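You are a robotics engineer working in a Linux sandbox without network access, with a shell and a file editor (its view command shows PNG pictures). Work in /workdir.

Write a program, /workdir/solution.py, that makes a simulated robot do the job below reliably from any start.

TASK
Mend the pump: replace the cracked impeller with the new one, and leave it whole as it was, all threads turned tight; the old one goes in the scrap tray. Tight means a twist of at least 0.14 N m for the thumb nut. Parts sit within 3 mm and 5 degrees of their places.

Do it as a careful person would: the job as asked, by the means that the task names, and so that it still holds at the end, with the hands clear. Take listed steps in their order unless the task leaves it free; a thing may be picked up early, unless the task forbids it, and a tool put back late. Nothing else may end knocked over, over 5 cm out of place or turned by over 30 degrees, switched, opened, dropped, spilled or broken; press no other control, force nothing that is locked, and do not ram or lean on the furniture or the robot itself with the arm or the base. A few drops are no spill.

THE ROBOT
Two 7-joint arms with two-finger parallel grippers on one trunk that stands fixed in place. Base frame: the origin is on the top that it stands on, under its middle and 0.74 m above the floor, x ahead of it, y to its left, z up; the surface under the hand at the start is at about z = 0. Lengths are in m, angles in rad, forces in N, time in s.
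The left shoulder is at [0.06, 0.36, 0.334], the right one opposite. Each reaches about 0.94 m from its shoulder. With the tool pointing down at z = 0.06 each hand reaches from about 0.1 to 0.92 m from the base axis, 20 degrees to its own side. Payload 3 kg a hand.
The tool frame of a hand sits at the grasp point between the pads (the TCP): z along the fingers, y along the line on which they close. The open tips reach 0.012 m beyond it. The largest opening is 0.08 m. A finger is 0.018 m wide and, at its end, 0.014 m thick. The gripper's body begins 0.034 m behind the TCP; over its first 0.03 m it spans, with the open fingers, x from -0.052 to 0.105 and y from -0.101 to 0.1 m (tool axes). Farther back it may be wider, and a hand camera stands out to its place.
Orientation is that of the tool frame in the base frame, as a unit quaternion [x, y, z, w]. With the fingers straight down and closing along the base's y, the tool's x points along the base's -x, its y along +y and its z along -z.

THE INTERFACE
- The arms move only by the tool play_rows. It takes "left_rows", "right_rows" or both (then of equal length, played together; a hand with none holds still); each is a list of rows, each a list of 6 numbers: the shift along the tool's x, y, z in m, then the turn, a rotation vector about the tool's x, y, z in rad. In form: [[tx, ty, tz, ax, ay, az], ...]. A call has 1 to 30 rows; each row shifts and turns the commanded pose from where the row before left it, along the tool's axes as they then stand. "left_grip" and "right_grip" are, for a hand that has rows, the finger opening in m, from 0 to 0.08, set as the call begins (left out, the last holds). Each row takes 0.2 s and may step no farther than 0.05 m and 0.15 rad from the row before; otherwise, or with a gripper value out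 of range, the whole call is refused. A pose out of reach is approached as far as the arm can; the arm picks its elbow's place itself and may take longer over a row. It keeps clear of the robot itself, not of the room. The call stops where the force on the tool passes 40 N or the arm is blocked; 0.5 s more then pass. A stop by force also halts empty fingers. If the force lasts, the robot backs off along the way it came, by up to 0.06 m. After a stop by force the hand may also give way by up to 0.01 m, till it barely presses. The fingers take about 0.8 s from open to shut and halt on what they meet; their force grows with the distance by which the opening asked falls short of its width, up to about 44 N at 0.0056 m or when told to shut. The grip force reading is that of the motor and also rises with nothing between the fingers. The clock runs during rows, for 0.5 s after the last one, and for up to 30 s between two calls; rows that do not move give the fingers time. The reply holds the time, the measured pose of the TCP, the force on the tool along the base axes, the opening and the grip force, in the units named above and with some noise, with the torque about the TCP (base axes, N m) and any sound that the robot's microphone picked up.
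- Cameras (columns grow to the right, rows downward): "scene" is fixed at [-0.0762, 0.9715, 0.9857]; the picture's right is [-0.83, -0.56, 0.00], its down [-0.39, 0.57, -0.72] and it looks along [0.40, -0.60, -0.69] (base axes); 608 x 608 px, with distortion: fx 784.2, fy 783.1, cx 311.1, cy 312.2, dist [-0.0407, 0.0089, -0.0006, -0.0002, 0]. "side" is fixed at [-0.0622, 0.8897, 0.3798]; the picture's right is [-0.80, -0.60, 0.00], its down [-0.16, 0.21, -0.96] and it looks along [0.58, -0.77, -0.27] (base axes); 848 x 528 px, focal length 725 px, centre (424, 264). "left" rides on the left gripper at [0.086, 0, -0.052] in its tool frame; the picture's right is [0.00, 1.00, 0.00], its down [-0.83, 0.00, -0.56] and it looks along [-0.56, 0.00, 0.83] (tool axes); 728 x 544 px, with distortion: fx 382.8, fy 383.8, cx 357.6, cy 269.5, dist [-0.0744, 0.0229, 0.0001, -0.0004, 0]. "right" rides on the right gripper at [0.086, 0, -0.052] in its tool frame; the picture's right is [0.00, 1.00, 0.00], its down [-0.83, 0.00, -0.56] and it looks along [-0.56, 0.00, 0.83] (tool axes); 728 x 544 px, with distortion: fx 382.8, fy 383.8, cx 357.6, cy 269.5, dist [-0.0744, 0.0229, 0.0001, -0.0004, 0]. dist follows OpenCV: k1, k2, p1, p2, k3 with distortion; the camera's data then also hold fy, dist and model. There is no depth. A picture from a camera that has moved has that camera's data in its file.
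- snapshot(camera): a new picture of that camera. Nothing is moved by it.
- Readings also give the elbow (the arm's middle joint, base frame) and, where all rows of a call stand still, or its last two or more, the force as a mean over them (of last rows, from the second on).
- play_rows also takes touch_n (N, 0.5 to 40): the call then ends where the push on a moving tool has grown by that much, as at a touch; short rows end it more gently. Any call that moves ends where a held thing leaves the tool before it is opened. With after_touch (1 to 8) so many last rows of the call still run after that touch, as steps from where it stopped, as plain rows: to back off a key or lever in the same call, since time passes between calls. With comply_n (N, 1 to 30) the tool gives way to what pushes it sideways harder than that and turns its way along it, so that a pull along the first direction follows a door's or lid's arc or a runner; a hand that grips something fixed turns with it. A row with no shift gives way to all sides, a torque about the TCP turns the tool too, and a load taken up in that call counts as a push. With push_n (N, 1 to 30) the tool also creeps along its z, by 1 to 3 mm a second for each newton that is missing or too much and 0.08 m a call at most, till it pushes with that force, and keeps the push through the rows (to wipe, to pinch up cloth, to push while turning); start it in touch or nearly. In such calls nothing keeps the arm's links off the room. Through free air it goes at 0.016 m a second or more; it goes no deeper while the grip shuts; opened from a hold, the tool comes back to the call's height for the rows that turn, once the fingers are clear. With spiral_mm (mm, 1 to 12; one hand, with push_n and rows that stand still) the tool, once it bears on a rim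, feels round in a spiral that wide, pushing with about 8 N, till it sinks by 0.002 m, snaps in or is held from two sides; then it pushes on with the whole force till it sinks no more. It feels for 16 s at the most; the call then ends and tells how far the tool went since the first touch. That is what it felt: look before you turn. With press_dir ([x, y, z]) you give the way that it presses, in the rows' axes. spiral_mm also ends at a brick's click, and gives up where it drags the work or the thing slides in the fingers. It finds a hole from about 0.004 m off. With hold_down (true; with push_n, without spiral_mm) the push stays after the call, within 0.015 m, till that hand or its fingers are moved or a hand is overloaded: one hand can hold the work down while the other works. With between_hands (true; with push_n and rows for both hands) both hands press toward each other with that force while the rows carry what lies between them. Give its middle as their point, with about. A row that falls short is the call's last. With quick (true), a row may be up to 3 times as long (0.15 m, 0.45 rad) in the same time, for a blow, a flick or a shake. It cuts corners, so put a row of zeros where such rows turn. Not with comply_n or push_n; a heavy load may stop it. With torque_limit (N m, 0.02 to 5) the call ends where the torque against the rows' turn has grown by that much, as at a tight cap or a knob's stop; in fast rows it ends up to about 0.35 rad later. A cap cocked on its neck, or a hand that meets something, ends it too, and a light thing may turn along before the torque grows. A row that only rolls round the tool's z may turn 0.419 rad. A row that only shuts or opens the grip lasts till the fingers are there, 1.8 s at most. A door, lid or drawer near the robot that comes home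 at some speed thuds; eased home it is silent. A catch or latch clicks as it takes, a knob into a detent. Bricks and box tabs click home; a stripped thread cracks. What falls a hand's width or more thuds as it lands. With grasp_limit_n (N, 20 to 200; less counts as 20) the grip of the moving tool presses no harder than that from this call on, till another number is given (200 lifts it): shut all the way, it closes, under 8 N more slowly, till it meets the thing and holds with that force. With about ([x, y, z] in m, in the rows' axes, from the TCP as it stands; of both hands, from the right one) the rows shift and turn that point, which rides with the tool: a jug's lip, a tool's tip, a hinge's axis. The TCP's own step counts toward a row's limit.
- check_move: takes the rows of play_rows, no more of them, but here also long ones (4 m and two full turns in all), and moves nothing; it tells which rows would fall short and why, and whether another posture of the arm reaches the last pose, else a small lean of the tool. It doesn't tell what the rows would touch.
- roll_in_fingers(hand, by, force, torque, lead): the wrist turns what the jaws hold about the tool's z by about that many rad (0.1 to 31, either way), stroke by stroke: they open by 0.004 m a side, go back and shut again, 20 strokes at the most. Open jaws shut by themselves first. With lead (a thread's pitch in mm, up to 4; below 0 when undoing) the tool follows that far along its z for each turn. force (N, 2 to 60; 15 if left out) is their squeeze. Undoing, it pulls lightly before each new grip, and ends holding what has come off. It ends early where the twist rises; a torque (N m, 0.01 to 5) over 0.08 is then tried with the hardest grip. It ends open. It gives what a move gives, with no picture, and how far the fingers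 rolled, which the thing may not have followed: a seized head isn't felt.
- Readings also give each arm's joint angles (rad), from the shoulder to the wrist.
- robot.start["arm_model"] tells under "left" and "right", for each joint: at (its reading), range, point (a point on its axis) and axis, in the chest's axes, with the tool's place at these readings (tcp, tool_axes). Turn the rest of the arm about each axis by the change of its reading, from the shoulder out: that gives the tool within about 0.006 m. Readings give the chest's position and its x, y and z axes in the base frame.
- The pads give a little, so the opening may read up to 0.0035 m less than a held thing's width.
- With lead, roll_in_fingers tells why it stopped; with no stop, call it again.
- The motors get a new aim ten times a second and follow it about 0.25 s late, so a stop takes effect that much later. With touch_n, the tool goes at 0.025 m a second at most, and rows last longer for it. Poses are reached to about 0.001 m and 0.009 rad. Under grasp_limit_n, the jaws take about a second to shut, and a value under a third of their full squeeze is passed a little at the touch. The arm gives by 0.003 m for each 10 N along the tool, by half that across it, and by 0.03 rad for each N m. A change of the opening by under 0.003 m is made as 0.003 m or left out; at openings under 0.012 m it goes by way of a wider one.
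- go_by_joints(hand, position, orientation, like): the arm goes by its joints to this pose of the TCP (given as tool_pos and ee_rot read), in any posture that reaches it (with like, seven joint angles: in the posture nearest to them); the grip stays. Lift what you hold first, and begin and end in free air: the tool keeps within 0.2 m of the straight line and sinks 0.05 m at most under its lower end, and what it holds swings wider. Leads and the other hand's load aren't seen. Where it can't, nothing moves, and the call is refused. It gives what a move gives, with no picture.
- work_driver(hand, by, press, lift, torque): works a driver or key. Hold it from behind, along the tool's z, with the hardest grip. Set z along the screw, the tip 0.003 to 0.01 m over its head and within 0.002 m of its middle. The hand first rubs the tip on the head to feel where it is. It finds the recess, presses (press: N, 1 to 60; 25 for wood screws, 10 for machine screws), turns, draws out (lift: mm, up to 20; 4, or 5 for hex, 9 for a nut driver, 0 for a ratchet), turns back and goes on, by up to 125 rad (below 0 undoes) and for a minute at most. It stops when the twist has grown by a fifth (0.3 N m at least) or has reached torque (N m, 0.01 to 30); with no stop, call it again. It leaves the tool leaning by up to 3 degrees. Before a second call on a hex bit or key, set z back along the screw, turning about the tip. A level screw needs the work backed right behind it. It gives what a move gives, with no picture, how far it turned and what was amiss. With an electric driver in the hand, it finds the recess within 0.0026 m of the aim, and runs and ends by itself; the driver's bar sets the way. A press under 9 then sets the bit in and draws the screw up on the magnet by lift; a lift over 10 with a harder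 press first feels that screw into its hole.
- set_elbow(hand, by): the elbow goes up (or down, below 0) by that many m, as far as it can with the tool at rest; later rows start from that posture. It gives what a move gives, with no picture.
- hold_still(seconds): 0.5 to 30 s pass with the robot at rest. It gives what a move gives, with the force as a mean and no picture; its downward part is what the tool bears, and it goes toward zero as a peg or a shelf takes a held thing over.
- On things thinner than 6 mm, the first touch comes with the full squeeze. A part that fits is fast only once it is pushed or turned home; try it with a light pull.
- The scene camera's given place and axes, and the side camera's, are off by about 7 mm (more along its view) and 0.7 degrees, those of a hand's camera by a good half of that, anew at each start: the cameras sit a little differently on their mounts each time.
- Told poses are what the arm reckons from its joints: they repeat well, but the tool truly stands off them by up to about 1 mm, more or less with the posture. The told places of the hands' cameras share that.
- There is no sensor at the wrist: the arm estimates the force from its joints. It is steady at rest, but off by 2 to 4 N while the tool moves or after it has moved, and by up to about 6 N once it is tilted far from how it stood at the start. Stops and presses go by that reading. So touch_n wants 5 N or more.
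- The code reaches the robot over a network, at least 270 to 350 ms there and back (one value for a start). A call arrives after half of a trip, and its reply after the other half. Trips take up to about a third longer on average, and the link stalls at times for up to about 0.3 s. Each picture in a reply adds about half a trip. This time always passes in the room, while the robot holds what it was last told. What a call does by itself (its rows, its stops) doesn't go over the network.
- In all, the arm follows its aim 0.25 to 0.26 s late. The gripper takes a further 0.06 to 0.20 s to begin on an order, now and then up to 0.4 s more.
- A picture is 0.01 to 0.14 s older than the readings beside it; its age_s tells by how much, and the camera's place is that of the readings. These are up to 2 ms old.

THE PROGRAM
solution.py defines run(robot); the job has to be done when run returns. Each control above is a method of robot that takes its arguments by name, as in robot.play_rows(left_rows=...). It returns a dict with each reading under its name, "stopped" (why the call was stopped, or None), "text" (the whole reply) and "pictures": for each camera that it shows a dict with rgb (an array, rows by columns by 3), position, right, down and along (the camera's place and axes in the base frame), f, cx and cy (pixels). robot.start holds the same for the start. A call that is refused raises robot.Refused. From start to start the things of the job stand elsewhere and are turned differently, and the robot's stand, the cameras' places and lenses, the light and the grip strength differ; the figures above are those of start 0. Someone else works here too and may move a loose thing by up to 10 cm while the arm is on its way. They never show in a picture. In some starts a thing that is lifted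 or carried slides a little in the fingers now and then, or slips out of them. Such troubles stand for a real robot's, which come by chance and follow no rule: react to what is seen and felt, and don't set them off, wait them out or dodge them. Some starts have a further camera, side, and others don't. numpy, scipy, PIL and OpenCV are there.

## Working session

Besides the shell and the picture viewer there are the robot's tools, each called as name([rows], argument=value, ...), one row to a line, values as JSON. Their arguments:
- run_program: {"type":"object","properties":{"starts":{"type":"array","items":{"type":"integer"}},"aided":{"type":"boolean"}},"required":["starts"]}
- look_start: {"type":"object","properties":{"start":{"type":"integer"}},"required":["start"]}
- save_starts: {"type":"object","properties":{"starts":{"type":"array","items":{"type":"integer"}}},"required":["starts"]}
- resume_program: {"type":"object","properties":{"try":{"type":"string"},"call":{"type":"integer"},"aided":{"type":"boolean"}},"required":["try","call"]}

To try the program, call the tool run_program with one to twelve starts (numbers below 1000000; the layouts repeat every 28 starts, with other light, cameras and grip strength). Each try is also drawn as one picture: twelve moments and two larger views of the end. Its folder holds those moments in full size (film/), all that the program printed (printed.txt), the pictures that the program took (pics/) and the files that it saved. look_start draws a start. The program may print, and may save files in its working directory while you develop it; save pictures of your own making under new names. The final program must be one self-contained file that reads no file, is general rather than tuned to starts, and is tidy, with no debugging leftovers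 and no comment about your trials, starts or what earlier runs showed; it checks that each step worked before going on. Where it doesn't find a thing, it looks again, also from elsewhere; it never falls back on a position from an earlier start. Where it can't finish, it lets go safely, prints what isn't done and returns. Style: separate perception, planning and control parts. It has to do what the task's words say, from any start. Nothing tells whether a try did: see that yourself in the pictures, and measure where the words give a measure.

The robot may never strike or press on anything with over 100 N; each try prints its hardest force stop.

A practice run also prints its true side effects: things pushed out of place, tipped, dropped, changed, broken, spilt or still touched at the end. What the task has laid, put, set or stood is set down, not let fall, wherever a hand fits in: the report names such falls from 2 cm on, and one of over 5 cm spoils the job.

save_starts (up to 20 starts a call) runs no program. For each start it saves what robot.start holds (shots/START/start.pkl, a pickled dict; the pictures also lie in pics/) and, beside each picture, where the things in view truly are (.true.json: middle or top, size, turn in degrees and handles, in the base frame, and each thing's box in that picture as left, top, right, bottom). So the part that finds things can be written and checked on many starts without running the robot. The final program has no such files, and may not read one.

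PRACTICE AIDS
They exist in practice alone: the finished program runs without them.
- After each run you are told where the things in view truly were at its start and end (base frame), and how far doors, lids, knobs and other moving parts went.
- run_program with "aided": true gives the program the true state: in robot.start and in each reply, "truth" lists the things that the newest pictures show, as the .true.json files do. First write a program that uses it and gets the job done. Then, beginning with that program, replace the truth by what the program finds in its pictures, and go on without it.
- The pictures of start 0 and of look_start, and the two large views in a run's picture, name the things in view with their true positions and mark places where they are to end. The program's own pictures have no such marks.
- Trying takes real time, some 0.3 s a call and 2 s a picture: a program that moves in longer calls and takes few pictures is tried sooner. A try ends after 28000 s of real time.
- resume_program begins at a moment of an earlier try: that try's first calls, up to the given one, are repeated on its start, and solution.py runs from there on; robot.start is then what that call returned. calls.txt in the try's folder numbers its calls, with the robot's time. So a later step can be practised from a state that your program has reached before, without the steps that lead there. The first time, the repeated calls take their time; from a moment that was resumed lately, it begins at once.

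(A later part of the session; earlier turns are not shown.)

run_program(starts=[1,2,5,9,10,11,12,14,17,26], aided=true)

```text
start 1: the program ran to its end; ended at 2512 s after 844 calls; force stops 1, the hardest at 40 N; side effects: none; picture: runs/031_start1/film.png
truly, at the start (base frame, m): pump jig middle [0.264, -0.053, 0.047], turned -58.0 degrees; pump housing middle [0.277, -0.055, 0.081], turned -58.0 degrees; new impeller middle [0.395, 0.238, 0.015], turned -122.0 degrees; thumb nut middle [0.303, -0.028, 0.091], turned -58.0 degrees; thumb nut middle [0.224, -0.032, 0.091], turned -58.0 degrees; thumb nut middle [0.266, -0.099, 0.091], turned -58.0 degrees; cracked impeller middle [0.264, -0.053, 0.068], turned -58.0 degrees; scrap top [0.388, -0.322, 0.004], turned -106.0 degrees; pump leaflet middle [0.621, -0.106, 0.133], turned -87.0 degrees; scrap tray middle [0.388, -0.322, 0.01], turned -106.0 degrees; spares tray middle [0.386, 0.203, 0.01], turned -122.0 degrees
truly, at the end (base frame, m): pump jig middle [0.264, -0.05, 0.047], turned -56.0 degrees; pump housing middle [0.277, -0.051, 0.081], turned -56.0 degrees; new impeller middle [0.264, -0.05, 0.068], turned 128.0 degrees; thumb nut middle [0.302, -0.024, 0.091], turned -12.0 degrees; thumb nut middle [0.223, -0.029, 0.091], turned 76.0 degrees; thumb nut middle [0.267, -0.095, 0.091], turned 49.0 degrees; cracked impeller middle [0.389, -0.319, 0.015], turned -35.0 degrees; scrap top [0.388, -0.323, 0.004], turned -106.0 degrees
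DROP 86 thumb nut set [ 0.179 -0.113  0.147] lean 0.87 [([0.173, -0.116, 0.007], 0)]
take off thumb nut 1: the thumb nut slipped out of the fingers
DROP 154 thumb nut set [ 0.203 -0.181  0.129] lean 0.66 [([0.228, -0.163, 0.007], 180)]
take off thumb nut 2: the thumb nut slipped out of the fingers
DROP 224 thumb nut set [ 0.324 -0.182  0.091] lean -0.83 [([0.321, -0.176, 0.01], 49)]
take off thumb nut 3: the thumb nut slipped out of the fingers
put the housing back: the housing has been moved
DROP 314 housing pick [ 0.448 -0.043  0.131] lean 0.06 [([0.47, -0.061, 0.027], 0)]
put the housing back: the housing slipped out of the fingers
screw on thumb nut 1: stopped in row 1 (left hand): the force on the tool passed its limit at 40 N (the readings are from after the stop); the commanded pose is now the measured one
screw on thumb nut 2: no hand can get at the thumb nut
screw on thumb nut 2: no hand can get at the thumb nut
screw on thumb nut 2: no hand can get at the thumb nut
screw on thumb nut 2: no hand can get at the thumb nut
The pump is mended.

start 2: the program ran to its end; ended at 1381 s after 537 calls; force stops 1, the hardest at 40 N; side effects: none; picture: runs/031_start2/film.png
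truly, at the start (base frame, m): pump jig middle [0.231, 0.074, 0.047], turned -114.0 degrees; pump housing middle [0.237, 0.063, 0.081], turned -114.0 degrees; new impeller middle [0.285, 0.402, 0.015], turned -122.0 degrees; thumb nut middle [0.273, 0.056, 0.091], turned -114.0 degrees; thumb nut middle [0.226, 0.12, 0.091], turned -114.0 degrees; thumb nut middle [0.194, 0.047, 0.091], turned -114.0 degrees; scrap top [0.298, -0.138, 0.004], turned -96.0 degrees; pump leaflet middle [0.502, 0.168, 0.133], turned -90.0 degrees; yellow t-shirt middle [0.275, 0.614, 0.035], its own corners (two of the hem, then the upper outer ends) [[0.28, 0.694, 0.002], [0.298, 0.618, 0.001], [0.177, 0.597, 0.001], [0.348, 0.674, 0.003]], the middle of its top edge [0.222, 0.522, 0.002], 17% lying open; spares tray middle [0.275, 0.367, 0.01], turned -122.0 degrees; scrap tray middle [0.298, -0.138, 0.01], turned -96.0 degrees
truly, at the end (base frame, m): pump jig middle [0.231, 0.072, 0.047], turned -115.0 degrees; pump housing middle [0.236, 0.061, 0.081], turned -114.0 degrees; new impeller middle [0.231, 0.072, 0.068], turned 75.0 degrees; thumb nut middle [0.273, 0.053, 0.091], turned 146.0 degrees; thumb nut middle [0.227, 0.118, 0.091], turned -14.0 degrees; thumb nut middle [0.421, -0.105, 0.01], turned -128.0 degrees; cracked impeller middle [0.301, -0.144, 0.015], turned -163.0 degrees; scrap top [0.298, -0.138, 0.004], turned -96.0 degrees; scrap tray middle [0.298, -0.138, 0.01], turned -96.0 degrees; pump leaflet middle [0.502, 0.168, 0.133], turned -90.0 degrees
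DROP 85 thumb nut set [0.313 0.228 0.141] lean 0.68 [([0.32, 0.242, 0.007], 0)]
take off thumb nut 1: the thumb nut slipped out of the fingers
DROP 219 thumb nut set [0.363 0.204 0.148] lean 0.71 [([0.392, 0.204, 0.007], 180)]
take off thumb nut 3: the thumb nut slipped out of the fingers
DROP 281 new impeller pick [0.281 0.404 0.115] lean 0.98 [([0.268, 0.413, 0.015], 0)]
fit the new impeller: the new impeller slipped out of the fingers
screw on thumb nut 1: stopped in row 5 (right hand): the force on the tool passed its limit at 40 N (the readings are from after the stop); the commanded pose is now the measured one
screw on thumb nut 3: there is no free way for the hand
screw on thumb nut 3: there is no free way for the hand
screw on thumb nut 3: there is no free way for the hand
screw on thumb nut 3: there is no free way for the hand
screw on thumb nut 3: there is no free way for the hand
screw on thumb nut 3: there is no free way for the hand
screw on thumb nut 3: there is no free way for the hand
screw on thumb nut 3: there is no free way for the hand
screw on thumb nut 3: there is no free way for the hand
screw on thumb nut 3: there is no free way for the hand
draw the hands clear: there is no free way for the hand
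draw the hands clear: there is no free way for the hand
Not done: screw on thumb nut 3; tighten thumb nut 1; tighten thumb nut 2; tighten thumb nut 3; check the pump; draw the hands clear

start 5: the program ran to its end; ended at 1609 s after 628 calls; force stops 0; side effects: none; picture: runs/031_start5/film.png
truly, at the start (base frame, m): pump jig middle [0.217, -0.03, 0.047], turned -107.0 degrees; pump housing middle [0.224, -0.041, 0.081], turned -107.0 degrees; new impeller middle [0.263, 0.232, 0.015], turned -68.0 degrees; thumb nut middle [0.261, -0.044, 0.091], turned -107.0 degrees; thumb nut middle [0.206, 0.014, 0.091], turned -107.0 degrees; thumb nut middle [0.183, -0.062, 0.091], turned -107.0 degrees; cracked impeller middle [0.217, -0.03, 0.068], turned -107.0 degrees; scrap top [0.274, -0.283, 0.004], turned -77.0 degrees; pump leaflet middle [0.51, -0.031, 0.133], turned -93.0 degrees; spares tray middle [0.285, 0.203, 0.01], turned -68.0 degrees; scrap tray middle [0.274, -0.283, 0.01], turned -77.0 degrees
truly, at the end (base frame, m): pump jig middle [0.215, -0.03, 0.047], turned -107.0 degrees; pump housing middle [0.222, -0.041, 0.081], turned -107.0 degrees; new impeller middle [0.215, -0.03, 0.068], turned -97.0 degrees; thumb nut middle [0.259, -0.043, 0.091], turned -121.0 degrees; thumb nut middle [0.204, 0.015, 0.091], turned 143.0 degrees; thumb nut middle [0.181, -0.061, 0.091], turned -66.0 degrees; cracked impeller middle [0.275, -0.283, 0.015], turned -110.0 degrees; scrap top [0.274, -0.284, 0.004], turned -77.0 degrees; yellow t-shirt middle [0.275, 0.464, 0.035], its own corners (two of the hem, then the upper outer ends) [[0.279, 0.544, 0.002], [0.298, 0.469, 0.001], [0.177, 0.447, 0.001], [0.348, 0.524,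 0.003]], the middle of its top edge [0.222, 0.372, 0.002], 17% lying open
DROP 150 thumb nut set [ 0.138 -0.137  0.141] lean 0.74 [([0.096, -0.161, 0.007], 180)]
take off thumb nut 2: the thumb nut slipped out of the fingers
DROP 218 thumb nut set [0.373 0.084 0.117] lean 0.63 [([0.368, 0.083, 0.007], 0)]
take off thumb nut 3: the thumb nut slipped out of the fingers
screw on thumb nut 2: the thumb nut has been moved
screw on thumb nut 2: a move was refused: it found no way there; nothing moved
screw on thumb nut 2: a move was refused: it found no way there; nothing moved
The pump is mended.

start 9: the program ran to its end; ended at 1143 s after 461 calls; force stops 0; side effects: none; picture: runs/031_start9/film.png
truly, at the start (base frame, m): pump jig middle [0.256, -0.041, 0.047], turned -104.0 degrees; pump housing middle [0.264, -0.051, 0.081], turned -104.0 degrees; new impeller middle [0.423, 0.304, 0.015], turned -86.0 degrees; thumb nut middle [0.301, -0.053, 0.091], turned -104.0 degrees; thumb nut middle [0.244, 0.003, 0.091], turned -104.0 degrees; thumb nut middle [0.224, -0.074, 0.091], turned -104.0 degrees; scrap top [0.388, -0.297, 0.004], turned -86.0 degrees; scrap tray middle [0.388, -0.297, 0.01], turned -86.0 degrees; pump leaflet middle [0.588, -0.046, 0.133], turned -90.0 degrees; spares tray middle [0.435, 0.27, 0.01], turned -86.0 degrees
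truly, at the end (base frame, m): pump jig middle [0.255, -0.041, 0.047], turned -104.0 degrees; pump housing middle [0.263, -0.051, 0.081], turned -105.0 degrees; new impeller middle [0.255, -0.041, 0.068], turned 129.0 degrees; thumb nut middle [0.3, -0.052, 0.091], turned -104.0 degrees; thumb nut middle [0.202, -0.168, 0.007], turned -147.0 degrees; thumb nut middle [0.253, -0.19, 0.007], turned 15.0 degrees; cracked impeller middle [0.388, -0.298, 0.015], turned -145.0 degrees; scrap top [0.388, -0.297, 0.004], turned -86.0 degrees; yellow t-shirt middle [0.375, 0.514, 0.035], its own corners (two of the hem, then the upper outer ends) [[0.38, 0.594, 0.002], [0.398, 0.518, 0.001], [0.277, 0.497, 0.001], [0.448, 0.574, 0.003]], the middle of its top edge [0.322, 0.422, 0.002], 17% lying open
DROP 86 thumb nut set [0.377 0.049 0.117] lean 0.67 [([0.403, 0.058, 0.01], 90)]
take off thumb nut 1: the thumb nut slipped out of the fingers
DROP 254 cracked impeller set [ 0.402 -0.288  0.146] lean -0.67 [([0.504, -0.393, 0.011], 0)]
put the cracked impeller in the scrap tray: the cracked impeller slipped out of the fingers
DROP 416 thumb nut pick [ 0.185 -0.181  0.14 ] lean 0.68 [([0.202, -0.167, 0.007], 180)]
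screw on thumb nut 2: the thumb nut slipped out of the fingers
screw on thumb nut 2: a move was refused: it found no way there; nothing moved
screw on thumb nut 2: a move was refused: it found no way there; nothing moved
screw on thumb nut 2: a move was refused: it found no way there; nothing moved
screw on thumb nut 2: a move was refused: it found no way there; nothing moved
screw on thumb nut 2: a move was refused: it found no way there; nothing moved
screw on thumb nut 2: a move was refused: it found no way there; nothing moved
screw on thumb nut 2: a move was refused: it found no way there; nothing moved
screw on thumb nut 2: a move was refused: it found no way there; nothing moved
screw on thumb nut 2: a move was refused: it found no way there; nothing moved
put the parts down: a move was refused: it found no way there; nothing moved
put the parts down: a move was refused: it found no way there; nothing moved
put the parts down: a move was refused: it found no way there; nothing moved
Not done: screw on thumb nut 2; screw on thumb nut 3; tighten thumb nut 1; tighten thumb nut 2; tighten thumb nut 3; check the pump; draw the hands clear

start 10: the program ran to its end; ended at 803 s after 327 calls; force stops 0; side effects: dp cracked was dropped, not set down; picture: runs/031_start10/film.png
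truly, at the start (base frame, m): pump jig middle [0.228, -0.005, 0.047], turned -114.0 degrees; pump housing middle [0.234, -0.016, 0.081], turned -114.0 degrees; new impeller middle [0.352, 0.34, 0.015], turned -107.0 degrees; thumb nut middle [0.27, -0.024, 0.091], turned -114.0 degrees; thumb nut middle [0.223, 0.041, 0.091], turned -114.0 degrees; thumb nut middle [0.191, -0.032, 0.091], turned -114.0 degrees; cracked impeller middle [0.228, -0.005, 0.068], turned -114.0 degrees; scrap top [0.293, -0.235, 0.004], turned -79.0 degrees; pump leaflet middle [0.561, -0.006, 0.133], turned -90.0 degrees; scrap tray middle [0.293, -0.235, 0.01], turned -79.0 degrees; spares tray middle [0.351, 0.303, 0.01], turned -107.0 degrees
truly, at the end (base frame, m): pump jig middle [0.228, -0.005, 0.047], turned -114.0 degrees; pump housing middle [0.344, -0.059, 0.027], turned 99.0 degrees; new impeller middle [0.352, 0.34, 0.015], turned -107.0 degrees; thumb nut middle [0.097, -0.161, 0.007], turned -95.0 degrees; thumb nut middle [0.404, 0.091, 0.007], turned 19.0 degrees; thumb nut middle [0.284, 0.087, 0.01], turned 153.0 degrees; cracked impeller middle [0.281, -0.078, 0.011], turned 129.0 degrees; scrap top [0.293, -0.235, 0.004], turned -79.0 degrees; yellow t-shirt middle [0.325, 0.564, 0.035], its own corners (two of the hem, then the upper outer ends) [[0.33, 0.644, 0.002], [0.348, 0.568, 0.001], [0.227, 0.547, 0.001], [0.398, 0.624, 0.003]], the middle of its top edge [0.272, 0.472, 0.002], 17% lying open
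DROP 85 thumb nut set [ 0.164 -0.116  0.128] lean 0.61 [([0.097, -0.161, 0.007], 180)]
take off thumb nut 1: the thumb nut slipped out of the fingers
DROP 158 thumb nut set [0.349 0.068 0.14 ] lean 0.67 [([0.404, 0.091, 0.007], 180)]
take off thumb nut 2: the thumb nut slipped out of the fingers
DROP 227 thumb nut set [0.324 0.099 0.13 ] lean -0.78 [([0.285, 0.087, 0.01], 90)]
take off thumb nut 3: the thumb nut slipped out of the fingers
DROP 269 cracked impeller set [ 0.305 -0.233  0.15 ] lean 0.63 [([0.281, -0.078, 0.011], 176)]
put the cracked impeller in the scrap tray: the cracked impeller slipped out of the fingers
put the cracked impeller in the scrap tray: no hand can get at the cracked impeller
put the cracked impeller in the scrap tray: no hand can get at the cracked impeller
put the cracked impeller in the scrap tray: no hand can get at the cracked impeller
put the cracked impeller in the scrap tray: no hand can get at the cracked impeller
put the cracked impeller in the scrap tray: no hand can get at the cracked impeller
put the cracked impeller in the scrap tray: no hand can get at the cracked impeller
put the cracked impeller in the scrap tray: no hand can get at the cracked impeller
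put the cracked impeller in the scrap tray: no hand can get at the cracked impeller
put the cracked impeller in the scrap tray: no hand can get at the cracked impeller
Not done: put the cracked impeller in the scrap tray; fit the new impeller; put the housing back; screw on thumb nut 1; screw on thumb nut 2; screw on thumb nut 3; tighten thumb nut 1; tighten thumb nut 2; tighten thumb nut 3; check the pump; draw the hands clear

start 11: the program ran to its end; ended at 1638 s after 661 calls; force stops 1, the hardest at 40 N; side effects: none; picture: runs/031_start11/film.png
truly, at the start (base frame, m): pump jig middle [0.196, 0.07, 0.047], turned -104.0 degrees; pump housing middle [0.204, 0.06, 0.081], turned -104.0 degrees; new impeller middle [0.278, 0.419, 0.015], turned -84.0 degrees; thumb nut middle [0.241, 0.059, 0.091], turned -104.0 degrees; thumb nut middle [0.184, 0.114, 0.091], turned -104.0 degrees; thumb nut middle [0.164, 0.037, 0.091], turned -104.0 degrees; cracked impeller middle [0.196, 0.07, 0.068], turned -104.0 degrees; scrap top [0.327, -0.19, 0.004], turned -53.0 degrees; pump leaflet middle [0.498, 0.136, 0.133], turned -92.0 degrees; spares tray middle [0.292, 0.385, 0.01], turned -84.0 degrees; yellow t-shirt middle [0.275, 0.614, 0.035], its own corners (two of the hem, then the upper outer ends) [[0.279, 0.694, 0.002], [0.298, 0.619, 0.001], [0.176, 0.597, 0.001], [0.348, 0.674, 0.003]], the middle of its top edge [0.222, 0.522, 0.002], 17% lying open
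truly, at the end (base frame, m): pump jig middle [0.194, 0.067, 0.047], turned -104.0 degrees; pump housing middle [0.201, 0.056, 0.081], turned -105.0 degrees; new impeller middle [0.194, 0.067, 0.068], turned -51.0 degrees; thumb nut middle [0.238, 0.056, 0.091], turned 122.0 degrees; thumb nut middle [0.181, 0.111, 0.091], turned -144.0 degrees; thumb nut middle [0.162, 0.034, 0.091], turned 119.0 degrees; cracked impeller middle [0.327, -0.188, 0.015], turned -99.0 degrees; scrap top [0.327, -0.19, 0.004], turned -53.0 degrees; yellow t-shirt middle [0.275, 0.614, 0.035], its own corners (two of the hem, then the upper outer ends) [[0.279, 0.694, 0.002], [0.298, 0.619, 0.001], [0.176, 0.597, 0.001], [0.348, 0.674, 0.003]], the middle of its top edge [0.222, 0.522, 0.002], 17% lying open
DROP 86 thumb nut set [ 0.262 -0.081  0.135] lean 0.65 [([0.265, -0.1, 0.01], 90)]
take off thumb nut 1: the thumb nut slipped out of the fingers
DROP 155 thumb nut set [0.263 0.199 0.108] lean -0.73 [([0.235, 0.203, 0.01], 90)]
take off thumb nut 2: the thumb nut slipped out of the fingers
DROP 228 thumb nut set [0.341 0.196 0.102] lean 0.61 [([0.341, 0.194, 0.007], 0)]
take off thumb nut 3: the thumb nut slipped out of the fingers
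DROP 255 housing set [ 0.316 -0.012  0.102] lean 0.01 [([0.321, -0.014, 0.027], 0)]
take off the housing: the housing slipped out of the fingers
fit the new impeller: stopped in row 9 (left hand): the force on the tool passed its limit at 40 N (the readings are from after the stop); the commanded pose is now the measured one
screw on thumb nut 2: a move was refused: it found no way there; nothing moved
screw on thumb nut 2: a move was refused: it found no way there; nothing moved
screw on thumb nut 2: a move was refused: it found no way there; nothing moved
The pump is mended.

start 12: the program ran to its end; ended at 1543 s after 610 calls; force stops 0; side effects: none; picture: runs/031_start12/film.png
truly, at the start (base frame, m): pump jig middle [0.188, 0.019, 0.047], turned -125.0 degrees; pump housing middle [0.192, 0.007, 0.081], turned -125.0 degrees; new impeller middle [0.286, 0.321, 0.015], turned -115.0 degrees; thumb nut middle [0.226, -0.007, 0.091], turned -125.0 degrees; thumb nut middle [0.192, 0.065, 0.091], turned -125.0 degrees; thumb nut middle [0.147, 0.0, 0.091], turned -125.0 degrees; cracked impeller middle [0.188, 0.019, 0.068], turned -125.0 degrees; scrap top [0.269, -0.274, 0.004], turned -112.0 degrees; pump leaflet middle [0.5, 0.053, 0.133], turned -89.0 degrees; yellow t-shirt middle [0.275, 0.514, 0.035], its own corners (two of the hem, then the upper outer ends) [[0.279, 0.594, 0.002], [0.298, 0.519, 0.001], [0.177, 0.497, 0.001], [0.348, 0.574, 0.003]], the middle of its top edge [0.222, 0.422, 0.002], 17% lying open; spares tray middle [0.28, 0.285, 0.01], turned -115.0 degrees; scrap tray middle [0.269, -0.274, 0.01], turned -112.0 degrees
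truly, at the end (base frame, m): pump jig middle [0.187, 0.019, 0.047], turned -125.0 degrees; pump housing middle [0.19, 0.007, 0.081], turned -125.0 degrees; new impeller middle [0.187, 0.019, 0.068], turned -154.0 degrees; thumb nut middle [0.225, -0.007, 0.091], turned 62.0 degrees; thumb nut middle [0.191, 0.065, 0.091], turned 52.0 degrees; thumb nut middle [0.145, 0.0, 0.091], turned -50.0 degrees; cracked impeller middle [0.265, -0.278, 0.015], turned -105.0 degrees; scrap top [0.269, -0.276, 0.004], turned -112.0 degrees; yellow t-shirt middle [0.275, 0.514, 0.035], its own corners (two of the hem, then the upper outer ends) [[0.279, 0.594, 0.002], [0.298, 0.519, 0.001], [0.177, 0.497, 0.001], [0.348, 0.574, 0.003]], the middle of its top edge [0.222, 0.422, 0.002], 17% lying open
DROP 211 thumb nut set [0.262 0.142 0.149] lean -0.72 [([0.254, 0.117, 0.007], 180)]
take off thumb nut 3: the thumb nut slipped out of the fingers
DROP 239 housing set [ 0.308 -0.068  0.106] lean -0.10 [([0.297, -0.054, 0.027], 0)]
take off the housing: the housing slipped out of the fingers
The pump is mended.

start 14: the program ran to its end; ended at 1546 s after 553 calls; force stops 0; side effects: none; picture: runs/031_start14/film.png
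truly, at the start (base frame, m): pump jig middle [0.214, 0.11, 0.047], turned -84.0 degrees; pump housing middle [0.224, 0.103, 0.081], turned -84.0 degrees; new impeller middle [0.28, 0.399, 0.015], turned -118.0 degrees; thumb nut middle [0.26, 0.115, 0.091], turned -84.0 degrees; thumb nut middle [0.187, 0.147, 0.091], turned -84.0 degrees; thumb nut middle [0.196, 0.068, 0.091], turned -84.0 degrees; scrap top [0.3, -0.154, 0.004], turned -75.0 degrees; pump leaflet middle [0.495, -0.002, 0.133], turned -92.0 degrees; spares tray middle [0.272, 0.364, 0.01], turned -118.0 degrees; yellow t-shirt middle [0.275, 0.614, 0.035], its own corners (two of the hem, then the upper outer ends) [[0.28, 0.694, 0.002], [0.298, 0.618, 0.001], [0.177, 0.597, 0.001], [0.348, 0.674, 0.003]], the middle of its top edge [0.222, 0.522, 0.002], 17% lying open; scrap tray middle [0.3, -0.154, 0.01], turned -75.0 degrees
truly, at the end (base frame, m): pump jig middle [0.213, 0.108, 0.047], turned -83.0 degrees; pump housing middle [0.223, 0.101, 0.081], turned -82.0 degrees; new impeller middle [0.213, 0.108, 0.068], turned -130.0 degrees; thumb nut middle [0.258, 0.114, 0.091], turned 115.0 degrees; thumb nut middle [0.185, 0.145, 0.091], turned 20.0 degrees; thumb nut middle [0.26, -0.027, 0.01], turned -13.0 degrees; cracked impeller middle [0.301, -0.152, 0.015], turned -137.0 degrees; scrap top [0.3, -0.154, 0.004], turned -75.0 degrees; yellow t-shirt middle [0.275, 0.614, 0.035], its own corners (two of the hem, then the upper outer ends) [[0.28, 0.694, 0.002], [0.298, 0.618, 0.001], [0.177, 0.597, 0.001], [0.348, 0.674, 0.003]], the middle of its top edge [0.222, 0.522, 0.002], 17% lying open
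DROP 86 thumb nut set [0.299 0.23  0.095] lean -0.85 [([0.31, 0.239, 0.007], 180)]
take off thumb nut 1: the thumb nut slipped out of the fingers
DROP 159 thumb nut set [ 0.231 -0.033  0.136] lean 0.94 [([0.197, -0.107, 0.007], 0)]
take off thumb nut 2: the thumb nut slipped out of the fingers
DROP 232 thumb nut set [ 0.261 -0.033  0.097] lean -0.81 [([0.26, -0.026, 0.01], 44)]
take off thumb nut 3: the thumb nut slipped out of the fingers
fit the new impeller: the new impeller has been moved
screw on thumb nut 1: something is in the hand's way
screw on thumb nut 3: there is no room for the thumb nut
screw on thumb nut 3: there is no room for the thumb nut
screw on thumb nut 3: there is no room for the thumb nut
screw on thumb nut 3: there is no room for the thumb nut
screw on thumb nut 3: there is no room for the thumb nut
screw on thumb nut 3: there is no room for the thumb nut
screw on thumb nut 3: there is no room for the thumb nut
screw on thumb nut 3: there is no room for the thumb nut
screw on thumb nut 3: there is no room for the thumb nut
screw on thumb nut 3: there is no room for the thumb nut
put the parts down: there is no room for the thumb nut
put the parts down: there is no room for the thumb nut
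put the parts down: there is no room for the thumb nut
Not done: screw on thumb nut 3; tighten thumb nut 1; tighten thumb nut 2; tighten thumb nut 3; check the pump; draw the hands clear

start 17: the program ran to its end; ended at 1003 s after 392 calls; force stops 0; side effects: none; picture: runs/031_start17/film.png
truly, at the start (base frame, m): pump jig middle [0.175, -0.14, 0.047], turned -79.0 degrees; pump housing middle [0.186, -0.146, 0.081], turned -79.0 degrees; new impeller middle [0.261, 0.191, 0.015], turned -82.0 degrees; thumb nut middle [0.22, -0.131, 0.091], turned -79.0 degrees; thumb nut middle [0.145, -0.106, 0.091], turned -79.0 degrees; thumb nut middle [0.16, -0.184, 0.091], turned -79.0 degrees; scrap top [0.349, -0.338, 0.004], turned -87.0 degrees; pump leaflet middle [0.513, -0.013, 0.133], turned -85.0 degrees; scrap tray middle [0.349, -0.338, 0.01], turned -87.0 degrees
truly, at the end (base frame, m): pump jig middle [0.175, -0.138, 0.047], turned -77.0 degrees; pump housing middle [0.306, -0.122, 0.027], turned -174.0 degrees; new impeller middle [0.13, 0.059, 0.017], turned 163.0 degrees; thumb nut middle [0.208, -0.046, 0.017], turned -29.0 degrees; thumb nut middle [0.182, 0.029, 0.007], turned -54.0 degrees; thumb nut middle [0.263, -0.015, 0.007], turned -66.0 degrees; cracked impeller middle [0.348, -0.332, 0.015], turned -23.0 degrees; scrap top [0.349, -0.338, 0.004], turned -87.0 degrees
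DROP 85 thumb nut set [0.23  0.005 0.132] lean -0.93 [([0.212, -0.048, 0.017], 180)]
take off thumb nut 1: the thumb nut slipped out of the fingers
DROP 216 thumb nut set [0.275 0.003 0.111] lean -0.77 [([0.263, -0.015, 0.007], 0)]
take off thumb nut 3: the thumb nut slipped out of the fingers
DROP 297 new impeller pick [0.146 0.053 0.14 ] lean -0.65 [([0.104, 0.072, 0.012], 139)]
fit the new impeller: the new impeller slipped out of the fingers
fit the new impeller: the new impeller slipped out of the fingers
fit the new impeller: the new impeller has been moved
fit the new impeller: the new impeller has been moved
fit the new impeller: the new impeller has been moved
fit the new impeller: the new impeller has been moved
fit the new impeller: the new impeller has been moved
fit the new impeller: the new impeller has been moved
fit the new impeller: the new impeller has been moved
fit the new impeller: the new impeller has been moved
Not done: fit the new impeller; put the housing back; screw on thumb nut 1; screw on thumb nut 2; screw on thumb nut 3; tighten thumb nut 1; tighten thumb nut 2; tighten thumb nut 3; check the pump; draw the hands clear

start 26: the program ran to its end; ended at 1721 s after 686 calls; force stops 0; side effects: none; picture: runs/031_start26/film.png
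truly, at the start (base frame, m): pump jig middle [0.176, 0.085, 0.047], turned -110.0 degrees; pump housing middle [0.182, 0.075, 0.081], turned -110.0 degrees; new impeller middle [0.315, 0.37, 0.015], turned -100.0 degrees; thumb nut middle [0.219, 0.069, 0.091], turned -110.0 degrees; thumb nut middle [0.168, 0.131, 0.091], turned -110.0 degrees; thumb nut middle [0.14, 0.056, 0.091], turned -110.0 degrees; cracked impeller middle [0.176, 0.085, 0.068], turned -110.0 degrees; scrap top [0.249, -0.227, 0.004], turned -75.0 degrees; pump leaflet middle [0.508, -0.029, 0.133], turned -85.0 degrees; yellow t-shirt middle [0.275, 0.564, 0.035], its own corners (two of the hem, then the upper outer ends) [[0.279, 0.644, 0.002], [0.298, 0.569, 0.001], [0.176, 0.547, 0.001], [0.348, 0.624, 0.003]], the middle of its top edge [0.222, 0.472, 0.002], 17% lying open; spares tray middle [0.319, 0.334, 0.01], turned -100.0 degrees
truly, at the end (base frame, m): pump jig middle [0.174, 0.085, 0.047], turned -111.0 degrees; pump housing middle [0.18, 0.074, 0.081], turned -111.0 degrees; new impeller middle [0.174, 0.085, 0.068], turned -147.0 degrees; thumb nut middle [0.217, 0.069, 0.091], turned -28.0 degrees; thumb nut middle [0.167, 0.131, 0.091], turned -120.0 degrees; thumb nut middle [0.138, 0.057, 0.091], turned 76.0 degrees; cracked impeller middle [0.249, -0.232, 0.015], turned -49.0 degrees; scrap top [0.249, -0.227, 0.004], turned -75.0 degrees; yellow t-shirt middle [0.275, 0.564, 0.035], its own corners (two of the hem, then the upper outer ends) [[0.279, 0.644, 0.002], [0.298, 0.569, 0.001], [0.176, 0.547, 0.001], [0.348, 0.624, 0.003]], the middle of its top edge [0.222, 0.472, 0.002], 17% lying open
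DROP 151 thumb nut set [0.289 0.201 0.131] lean -0.67 [([0.266, 0.182, 0.007], 180)]
take off thumb nut 2: the thumb nut slipped out of the fingers
DROP 223 thumb nut set [0.302 0.169 0.115] lean 0.69 [([0.266, 0.182, 0.007], 180)]
take off thumb nut 3: the thumb nut slipped out of the fingers
DROP 251 housing set [0.284 0.019 0.133] lean 0.03 [([0.294, 0.022, 0.027], 0)]
take off the housing: the housing slipped out of the fingers
DROP 352 thumb nut pick [0.326 0.104 0.149] lean 0.60 [([0.332, 0.103, 0.007], 0)]
screw on thumb nut 1: the thumb nut slipped out of the fingers
screw on thumb nut 3: a move was refused: it found no way there; nothing moved
The pump is mended.
```

```bash
cd /workdir
grep -n SETBACK runs/031_start2/note.txt | head -20; python dev/lg.py 031_start2 505 537 | cut -c1-200
```

```text
16:SETBACK call 86 the thumb nut slipped out of the fingers
26:SETBACK call 220 the thumb nut slipped out of the fingers
43:SETBACK call 282 the new impeller slipped out of the fingers
61:SETBACK call 363 stopped in row 5 (right hand): the force on the tool passed its limit at 40 N (the readings are from after the stop); the commanded pose is now the measured one
76:SETBACK call 531 there is no free way for the hand
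77:SETBACK call 533 there is no free way for the hand
78:SETBACK call 535 there is no free way for the hand
79:SETBACK call 537 there is no free way for the hand
80:SETBACK call 537 there is no free way for the hand
81:SETBACK call 537 there is no free way for the hand
82:SETBACK call 537 there is no free way for the hand
83:SETBACK call 537 there is no free way for the hand
84:SETBACK call 537 there is no free way for the hand
85:SETBACK call 537 there is no free way for the hand
89:SETBACK call 537 there is no free way for the hand
90:SETBACK call 537 there is no free way for the hand
505 r J [ 0.424  -0.1136  0.2711] e[ 0.1 -0.1  0.2] y-0.97 l0.85 F[ 0.  -0.2  0.4] Mz-0.15 op0.0184 stops so far: 1, the hardest at 40 N
506 r lower [ 0.4243 -0.1135  0.0542] e[ 0.4 -0.   0.1] y-0.97 l0.85 F[-0.5 -0.4  1.2] Mz-0.10 op0.0184 stops so far: 1, the hardest at 40 N
507 look park>set_down
508 r lower [ 0.4236 -0.1133  0.0167] e[-0.3  0.2  0.6] y-0.97 l0.85 F[-0.1 -0.3  1.2] Mz0.01 op0.0184 stops so far: 1, the hardest at 40 N
509 r grip [ 0.4235 -0.1133  0.0167] e[-0.4  0.2  0.6] y-0.97 l0.85 F[ 0.  -0.4  1.2] Mz0.01 op0.0284 stops so far: 1, the hardest at 40 N
510 r rise [ 0.4237 -0.1134  0.0516] e[-0.2  0.1  0.5] y-0.97 l0.85 F[ 0.8  0.5 -0.8] Mz-0.01 op0.0284 stops so far: 1, the hardest at 40 N
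511 look park>set_down
512 r travel [ 0.4232 -0.1134  0.3815] e[-0.7  0.1  0.4] y-0.97 l0.85 F[ 0.  -1.  -1.2] Mz-0.25 op0.0284 stops so far: 1, the hardest at 40 N
513 r J [ 0.4502 -0.3502  0.6604] e[ 0.1 -0.1  0.4] y0.03 l0.00 F[ 0.7 -1.4 -0.6] Mz-0.03 op0.0284 stops so far: 1, the hardest at 40 N
514 l grip [0.2202 0.6895 0.4201] e[ 0.1 -0.4  0.1] y1.12 l0.00 F[-1.3 -0.6 -1.1] Mz0.02 op0.0295 stops so far: 1, the hardest at 40 N
515 l J [0.4669 0.2541 0.2391] e[ 0.3 -0.3  0.1] y-0.13 l0.00 F[-1.3 -0.5 -1.2] Mz0.00 op0.0295 stops so far: 1, the hardest at 40 N
516 l travel [0.4666 0.2546 0.2533] e[-0.   0.2  0.2] y-0.13 l0.00 F[-2.8 -0.1 -1. ] Mz-0.14 op0.0295 stops so far: 1, the hardest at 40 N
517 l J [ 0.4244 -0.1055  0.2529] e[ 0.3  0.6 -0.2] y-1.37 l0.00 F[-2.7 -0.2  0.1] Mz-0.05 op0.0295 stops so far: 1, the hardest at 40 N
518 l lower [ 0.4241 -0.1062  0.0576] e[ 0.  -0.1 -0.5] y-1.37 l0.00 F[-0.7 -1.5  0.3] Mz-0.12 op0.0295 stops so far: 1, the hardest at 40 N
519 look pick_up>pick_up
520 l pick_up [ 0.4248 -0.1052  0.0577] e[ 0.3  0.3 -0.4] y-1.37 l0.00 F[-2.4 -2.   0.7] Mz-0.05 op0.0295 stops so far: 1, the hardest at 40 N
521 l lower [ 0.4244 -0.105   0.017 ] e[-0.1  0.5 -1.1] y-1.37 l0.00 F[-1.3 -0.4  0.6] Mz-0.02 op0.0295 stops so far: 1, the hardest at 40 N
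522 l grip [ 0.4246 -0.1052  0.0174] e[ 0.1  0.3 -0.7] y-1.37 l0.00 F[-1.  -0.9  0.8] Mz-0.04 op0.0209 stops so far: 1, the hardest at 40 N
523 l rise [ 0.4249 -0.1059  0.0471] e[ 0.4 -0.4 -1. ] y-1.37 l0.00 F[-2.7 -0.3 -0.4] Mz-0.02 op0.0209 stops so far: 1, the hardest at 40 N
524 l travel [ 0.4244 -0.105   0.1975] e[-0.1  0.5 -0.6] y-1.37 l0.00 F[ 0.  -2.3 -0.3] Mz0.00 op0.0209 stops so far: 1, the hardest at 40 N
525 l J [ 0.4216 -0.1145  0.1983] e[-0.2  0.2  0.2] y-0.92 l0.85 F[-2.5 -1.3 -1.7] Mz-0.27 op0.0209 stops so far: 1, the hardest at 40 N
526 l lower [ 0.4211 -0.1146  0.0564] e[-0.7  0.1  0.8] y-0.92 l0.85 F[-3.6 -1.5  0.1] Mz-0.37 op0.0209 stops so far: 1, the hardest at 40 N
527 look park>set_down
528 l lower [ 0.4215 -0.1139  0.0176] e[-0.3  0.8  0. ] y-0.92 l0.85 F[-3.8 -3.  -1.8] Mz-0.47 op0.0209 stops so far: 1, the hardest at 40 N
529 l grip [ 0.4216 -0.1141  0.0178] e[-0.2  0.6  0.2] y-0.92 l0.85 F[-3.7 -3.1 -1.5] Mz-0.48 op0.0306 stops so far: 1, the hardest at 40 N
530 l rise [ 0.4211 -0.1135  0.0536] e[-0.7  1.2  1. ] y-0.92 l0.85 F[-3.6 -1.4 -1.7] Mz-0.37 op0.0306 stops so far: 1, the hardest at 40 N
531 look park>set_down
532 l grip [ 0.421  -0.1135  0.0532] e[-0.8  1.2  0.6] y-0.92 l0.85 F[-3.5 -1.5 -1.7] Mz-0.38 op0.0428 stops so far: 1, the hardest at 40 N
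533 l rise [ 0.4215 -0.1137  0.0882] e[-0.3  1.   0.6] y-0.92 l0.85 F[-4.2 -0.6 -0.9] Mz-0.46 op0.0428 stops so far: 1, the hardest at 40 N
534 l grip [ 0.4215 -0.1139  0.0882] e[-0.3  0.8  0.6] y-0.92 l0.85 F[-4.3 -0.6 -1.2] Mz-0.46 op0.0547 stops so far: 1, the hardest at 40 N
535 l rise [ 0.4214 -0.1138  0.1237] e[-0.4  0.9  1.1] y-0.92 l0.85 F[-2.  -0.4 -1.5] Mz-0.05 op0.0547 stops so far: 1, the hardest at 40 N
536 l grip [ 0.4213 -0.1138  0.1235] e[-0.5  0.9  0.9] y-0.92 l0.85 F[-2.  -0.5 -1.5] Mz-0.06 op0.0666 stops so far: 1, the hardest at 40 N
537 l rise [ 0.4213 -0.1139  0.1581] e[-0.5  0.8  0.5] y-0.92 l0.85 F[-3.6 -1.1 -1.3] Mz-0.25 op0.0666 stops so far: 1, the hardest at 40 N
```

```bash
cd /workdir; grep -n SETBACK runs/031_start9/note.txt | head -20; python dev/lg.py 031_start9 424 461 | cut -c1-200
```

```text
16:SETBACK call 87 the thumb nut slipped out of the fingers
33:SETBACK call 255 the cracked impeller slipped out of the fingers
60:SETBACK call 417 the thumb nut slipped out of the fingers
64:SETBACK call 433 a move was refused: it found no way there; nothing moved
66:SETBACK call 451 a move was refused: it found no way there; nothing moved
424 l travel [ 0.2175 -0.228   0.0706] e[-0.1  0.2 -0. ] y-1.31 l0.00 F[-0.4  0.6  0.3] Mz0.10 op0.0299
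425 l J [ 0.2018 -0.1671  0.0709] e[ 0.7 -0.2  0.3] y-4.70 l-0.25 F[-1.   0.7  1.1] Mz-0.04 op0.0299
426 l lower [ 0.2013 -0.1669  0.056 ] e[ 0.2 -0.   0.4] y-4.70 l-0.25 F[-0.1  1.3  2. ] Mz0.28 op0.0299
427 look pick_up>pick_up
428 l pick_up [ 0.2011 -0.1683  0.0557] e[-0.3 -0.2  0.1] y-4.70 l-0.25 F[-0.2  1.3  1.6] Mz0.20 op0.0299
429 l lower [ 0.2017 -0.1683  0.0151] e[ 0.3 -0.2 -0.5] y-4.70 l-0.25 F[0.1 2.1 1.2] Mz0.05 op0.0299
430 l grip [ 0.2017 -0.1682  0.0154] e[ 0.3 -0.1 -0.2] y-4.70 l-0.25 F[-0.2  2.   1.4] Mz0.05 op0.0184
431 l rise [ 0.2013 -0.1683  0.0455] e[-0.1 -0.2 -0.1] y-4.70 l-0.25 F[-1.7  1.6  0.8] Mz-0.08 op0.0184
432 l travel [ 0.201  -0.1682  0.2108] e[-0.4 -0.1  0.2] y-3.31 l0.85 F[ 0.5  1.3 -0.3] Mz0.00 op0.0184
434 l recover [ 0.2013 -0.1684  0.2106] e[-0.1 -0.3 -0. ] y-3.31 l0.85 F[ 0.3  1.5 -0.4] Mz0.02 op0.0184
436 l recover [ 0.2013 -0.1684  0.2106] e[-0.1 -0.3 -0. ] y-3.31 l0.85 F[ 0.3  1.5 -0.4] Mz0.02 op0.0184
438 l recover [ 0.2013 -0.1684  0.2106] e[-0.1 -0.3 -0. ] y-3.31 l0.85 F[ 0.3  1.4 -0.2] Mz0.01 op0.0184
440 l recover [ 0.2013 -0.1684  0.2106] e[-0.1 -0.3 -0. ] y-3.31 l0.85 F[ 0.3  1.4 -0.3] Mz0.03 op0.0184
442 l recover [ 0.2013 -0.1684  0.2106] e[-0.1 -0.3 -0. ] y-3.31 l0.85 F[ 0.2  1.4 -0.2] Mz0.02 op0.0184
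444 l recover [ 0.2013 -0.1684  0.2106] e[-0.1 -0.3 -0. ] y-3.31 l0.85 F[ 0.2  1.3 -0.4] Mz0.01 op0.0184
446 l recover [ 0.2013 -0.1684  0.2106] e[-0.1 -0.3 -0. ] y-3.31 l0.85 F[ 0.2  1.5 -0.2] Mz0.02 op0.0184
448 l recover [ 0.2013 -0.1684  0.2106] e[-0.1 -0.3 -0. ] y-3.31 l0.85 F[ 0.2  1.4 -0.4] Mz0.01 op0.0184
450 l recover [ 0.2013 -0.1684  0.2106] e[-0.1 -0.3 -0. ] y-3.31 l0.85 F[ 0.2  1.5 -0.2] Mz0.02 op0.0184
452 l recover [ 0.2013 -0.1684  0.2106] e[-0.1 -0.3 -0. ] y-3.31 l0.85 F[ 0.3  1.4 -0.2] Mz0.02 op0.0184
454 l recover [ 0.2013 -0.1684  0.2106] e[-0.1 -0.3 -0. ] y-3.31 l0.85 F[ 0.4  1.4 -0.1] Mz0.01 op0.0184
456 l lower [ 0.202  -0.1693  0.0154] e[ 0.6 -1.2  0. ] y-4.70 l-0.25 F[-0.1  1.8  2.3] Mz0.19 op0.0184 STOP
457 l grip [ 0.2019 -0.1693  0.0153] e[ 0.5 -1.2 -0.1] y-4.70 l-0.25 F[-0.3  2.   2. ] Mz0.19 op0.0286
458 l rise [ 0.2013 -0.1688  0.05  ] e[-0.1 -0.7 -0.4] y-4.70 l-0.25 F[-2.   1.6  1.2] Mz-0.09 op0.0286
459 l travel [ 0.2018 -0.1682  0.0796] e[ 0.4 -0.1 -0.8] y-4.70 l-0.25 F[-0.5  0.7  1.1] Mz-0.07 op0.0286
460 l J [0.4116 0.1298 0.2357] e[0.7 0.4 0.5] y-1.79 l-0.12 F[-1.2  1.   1.6] Mz0.11 op0.0286
461 l J [0.2197 0.6904 0.4206] e[-0.2  0.4  0.6] y1.12 l0.00 F[-0.8  1.   0.7] Mz-0.07 op0.0286
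```

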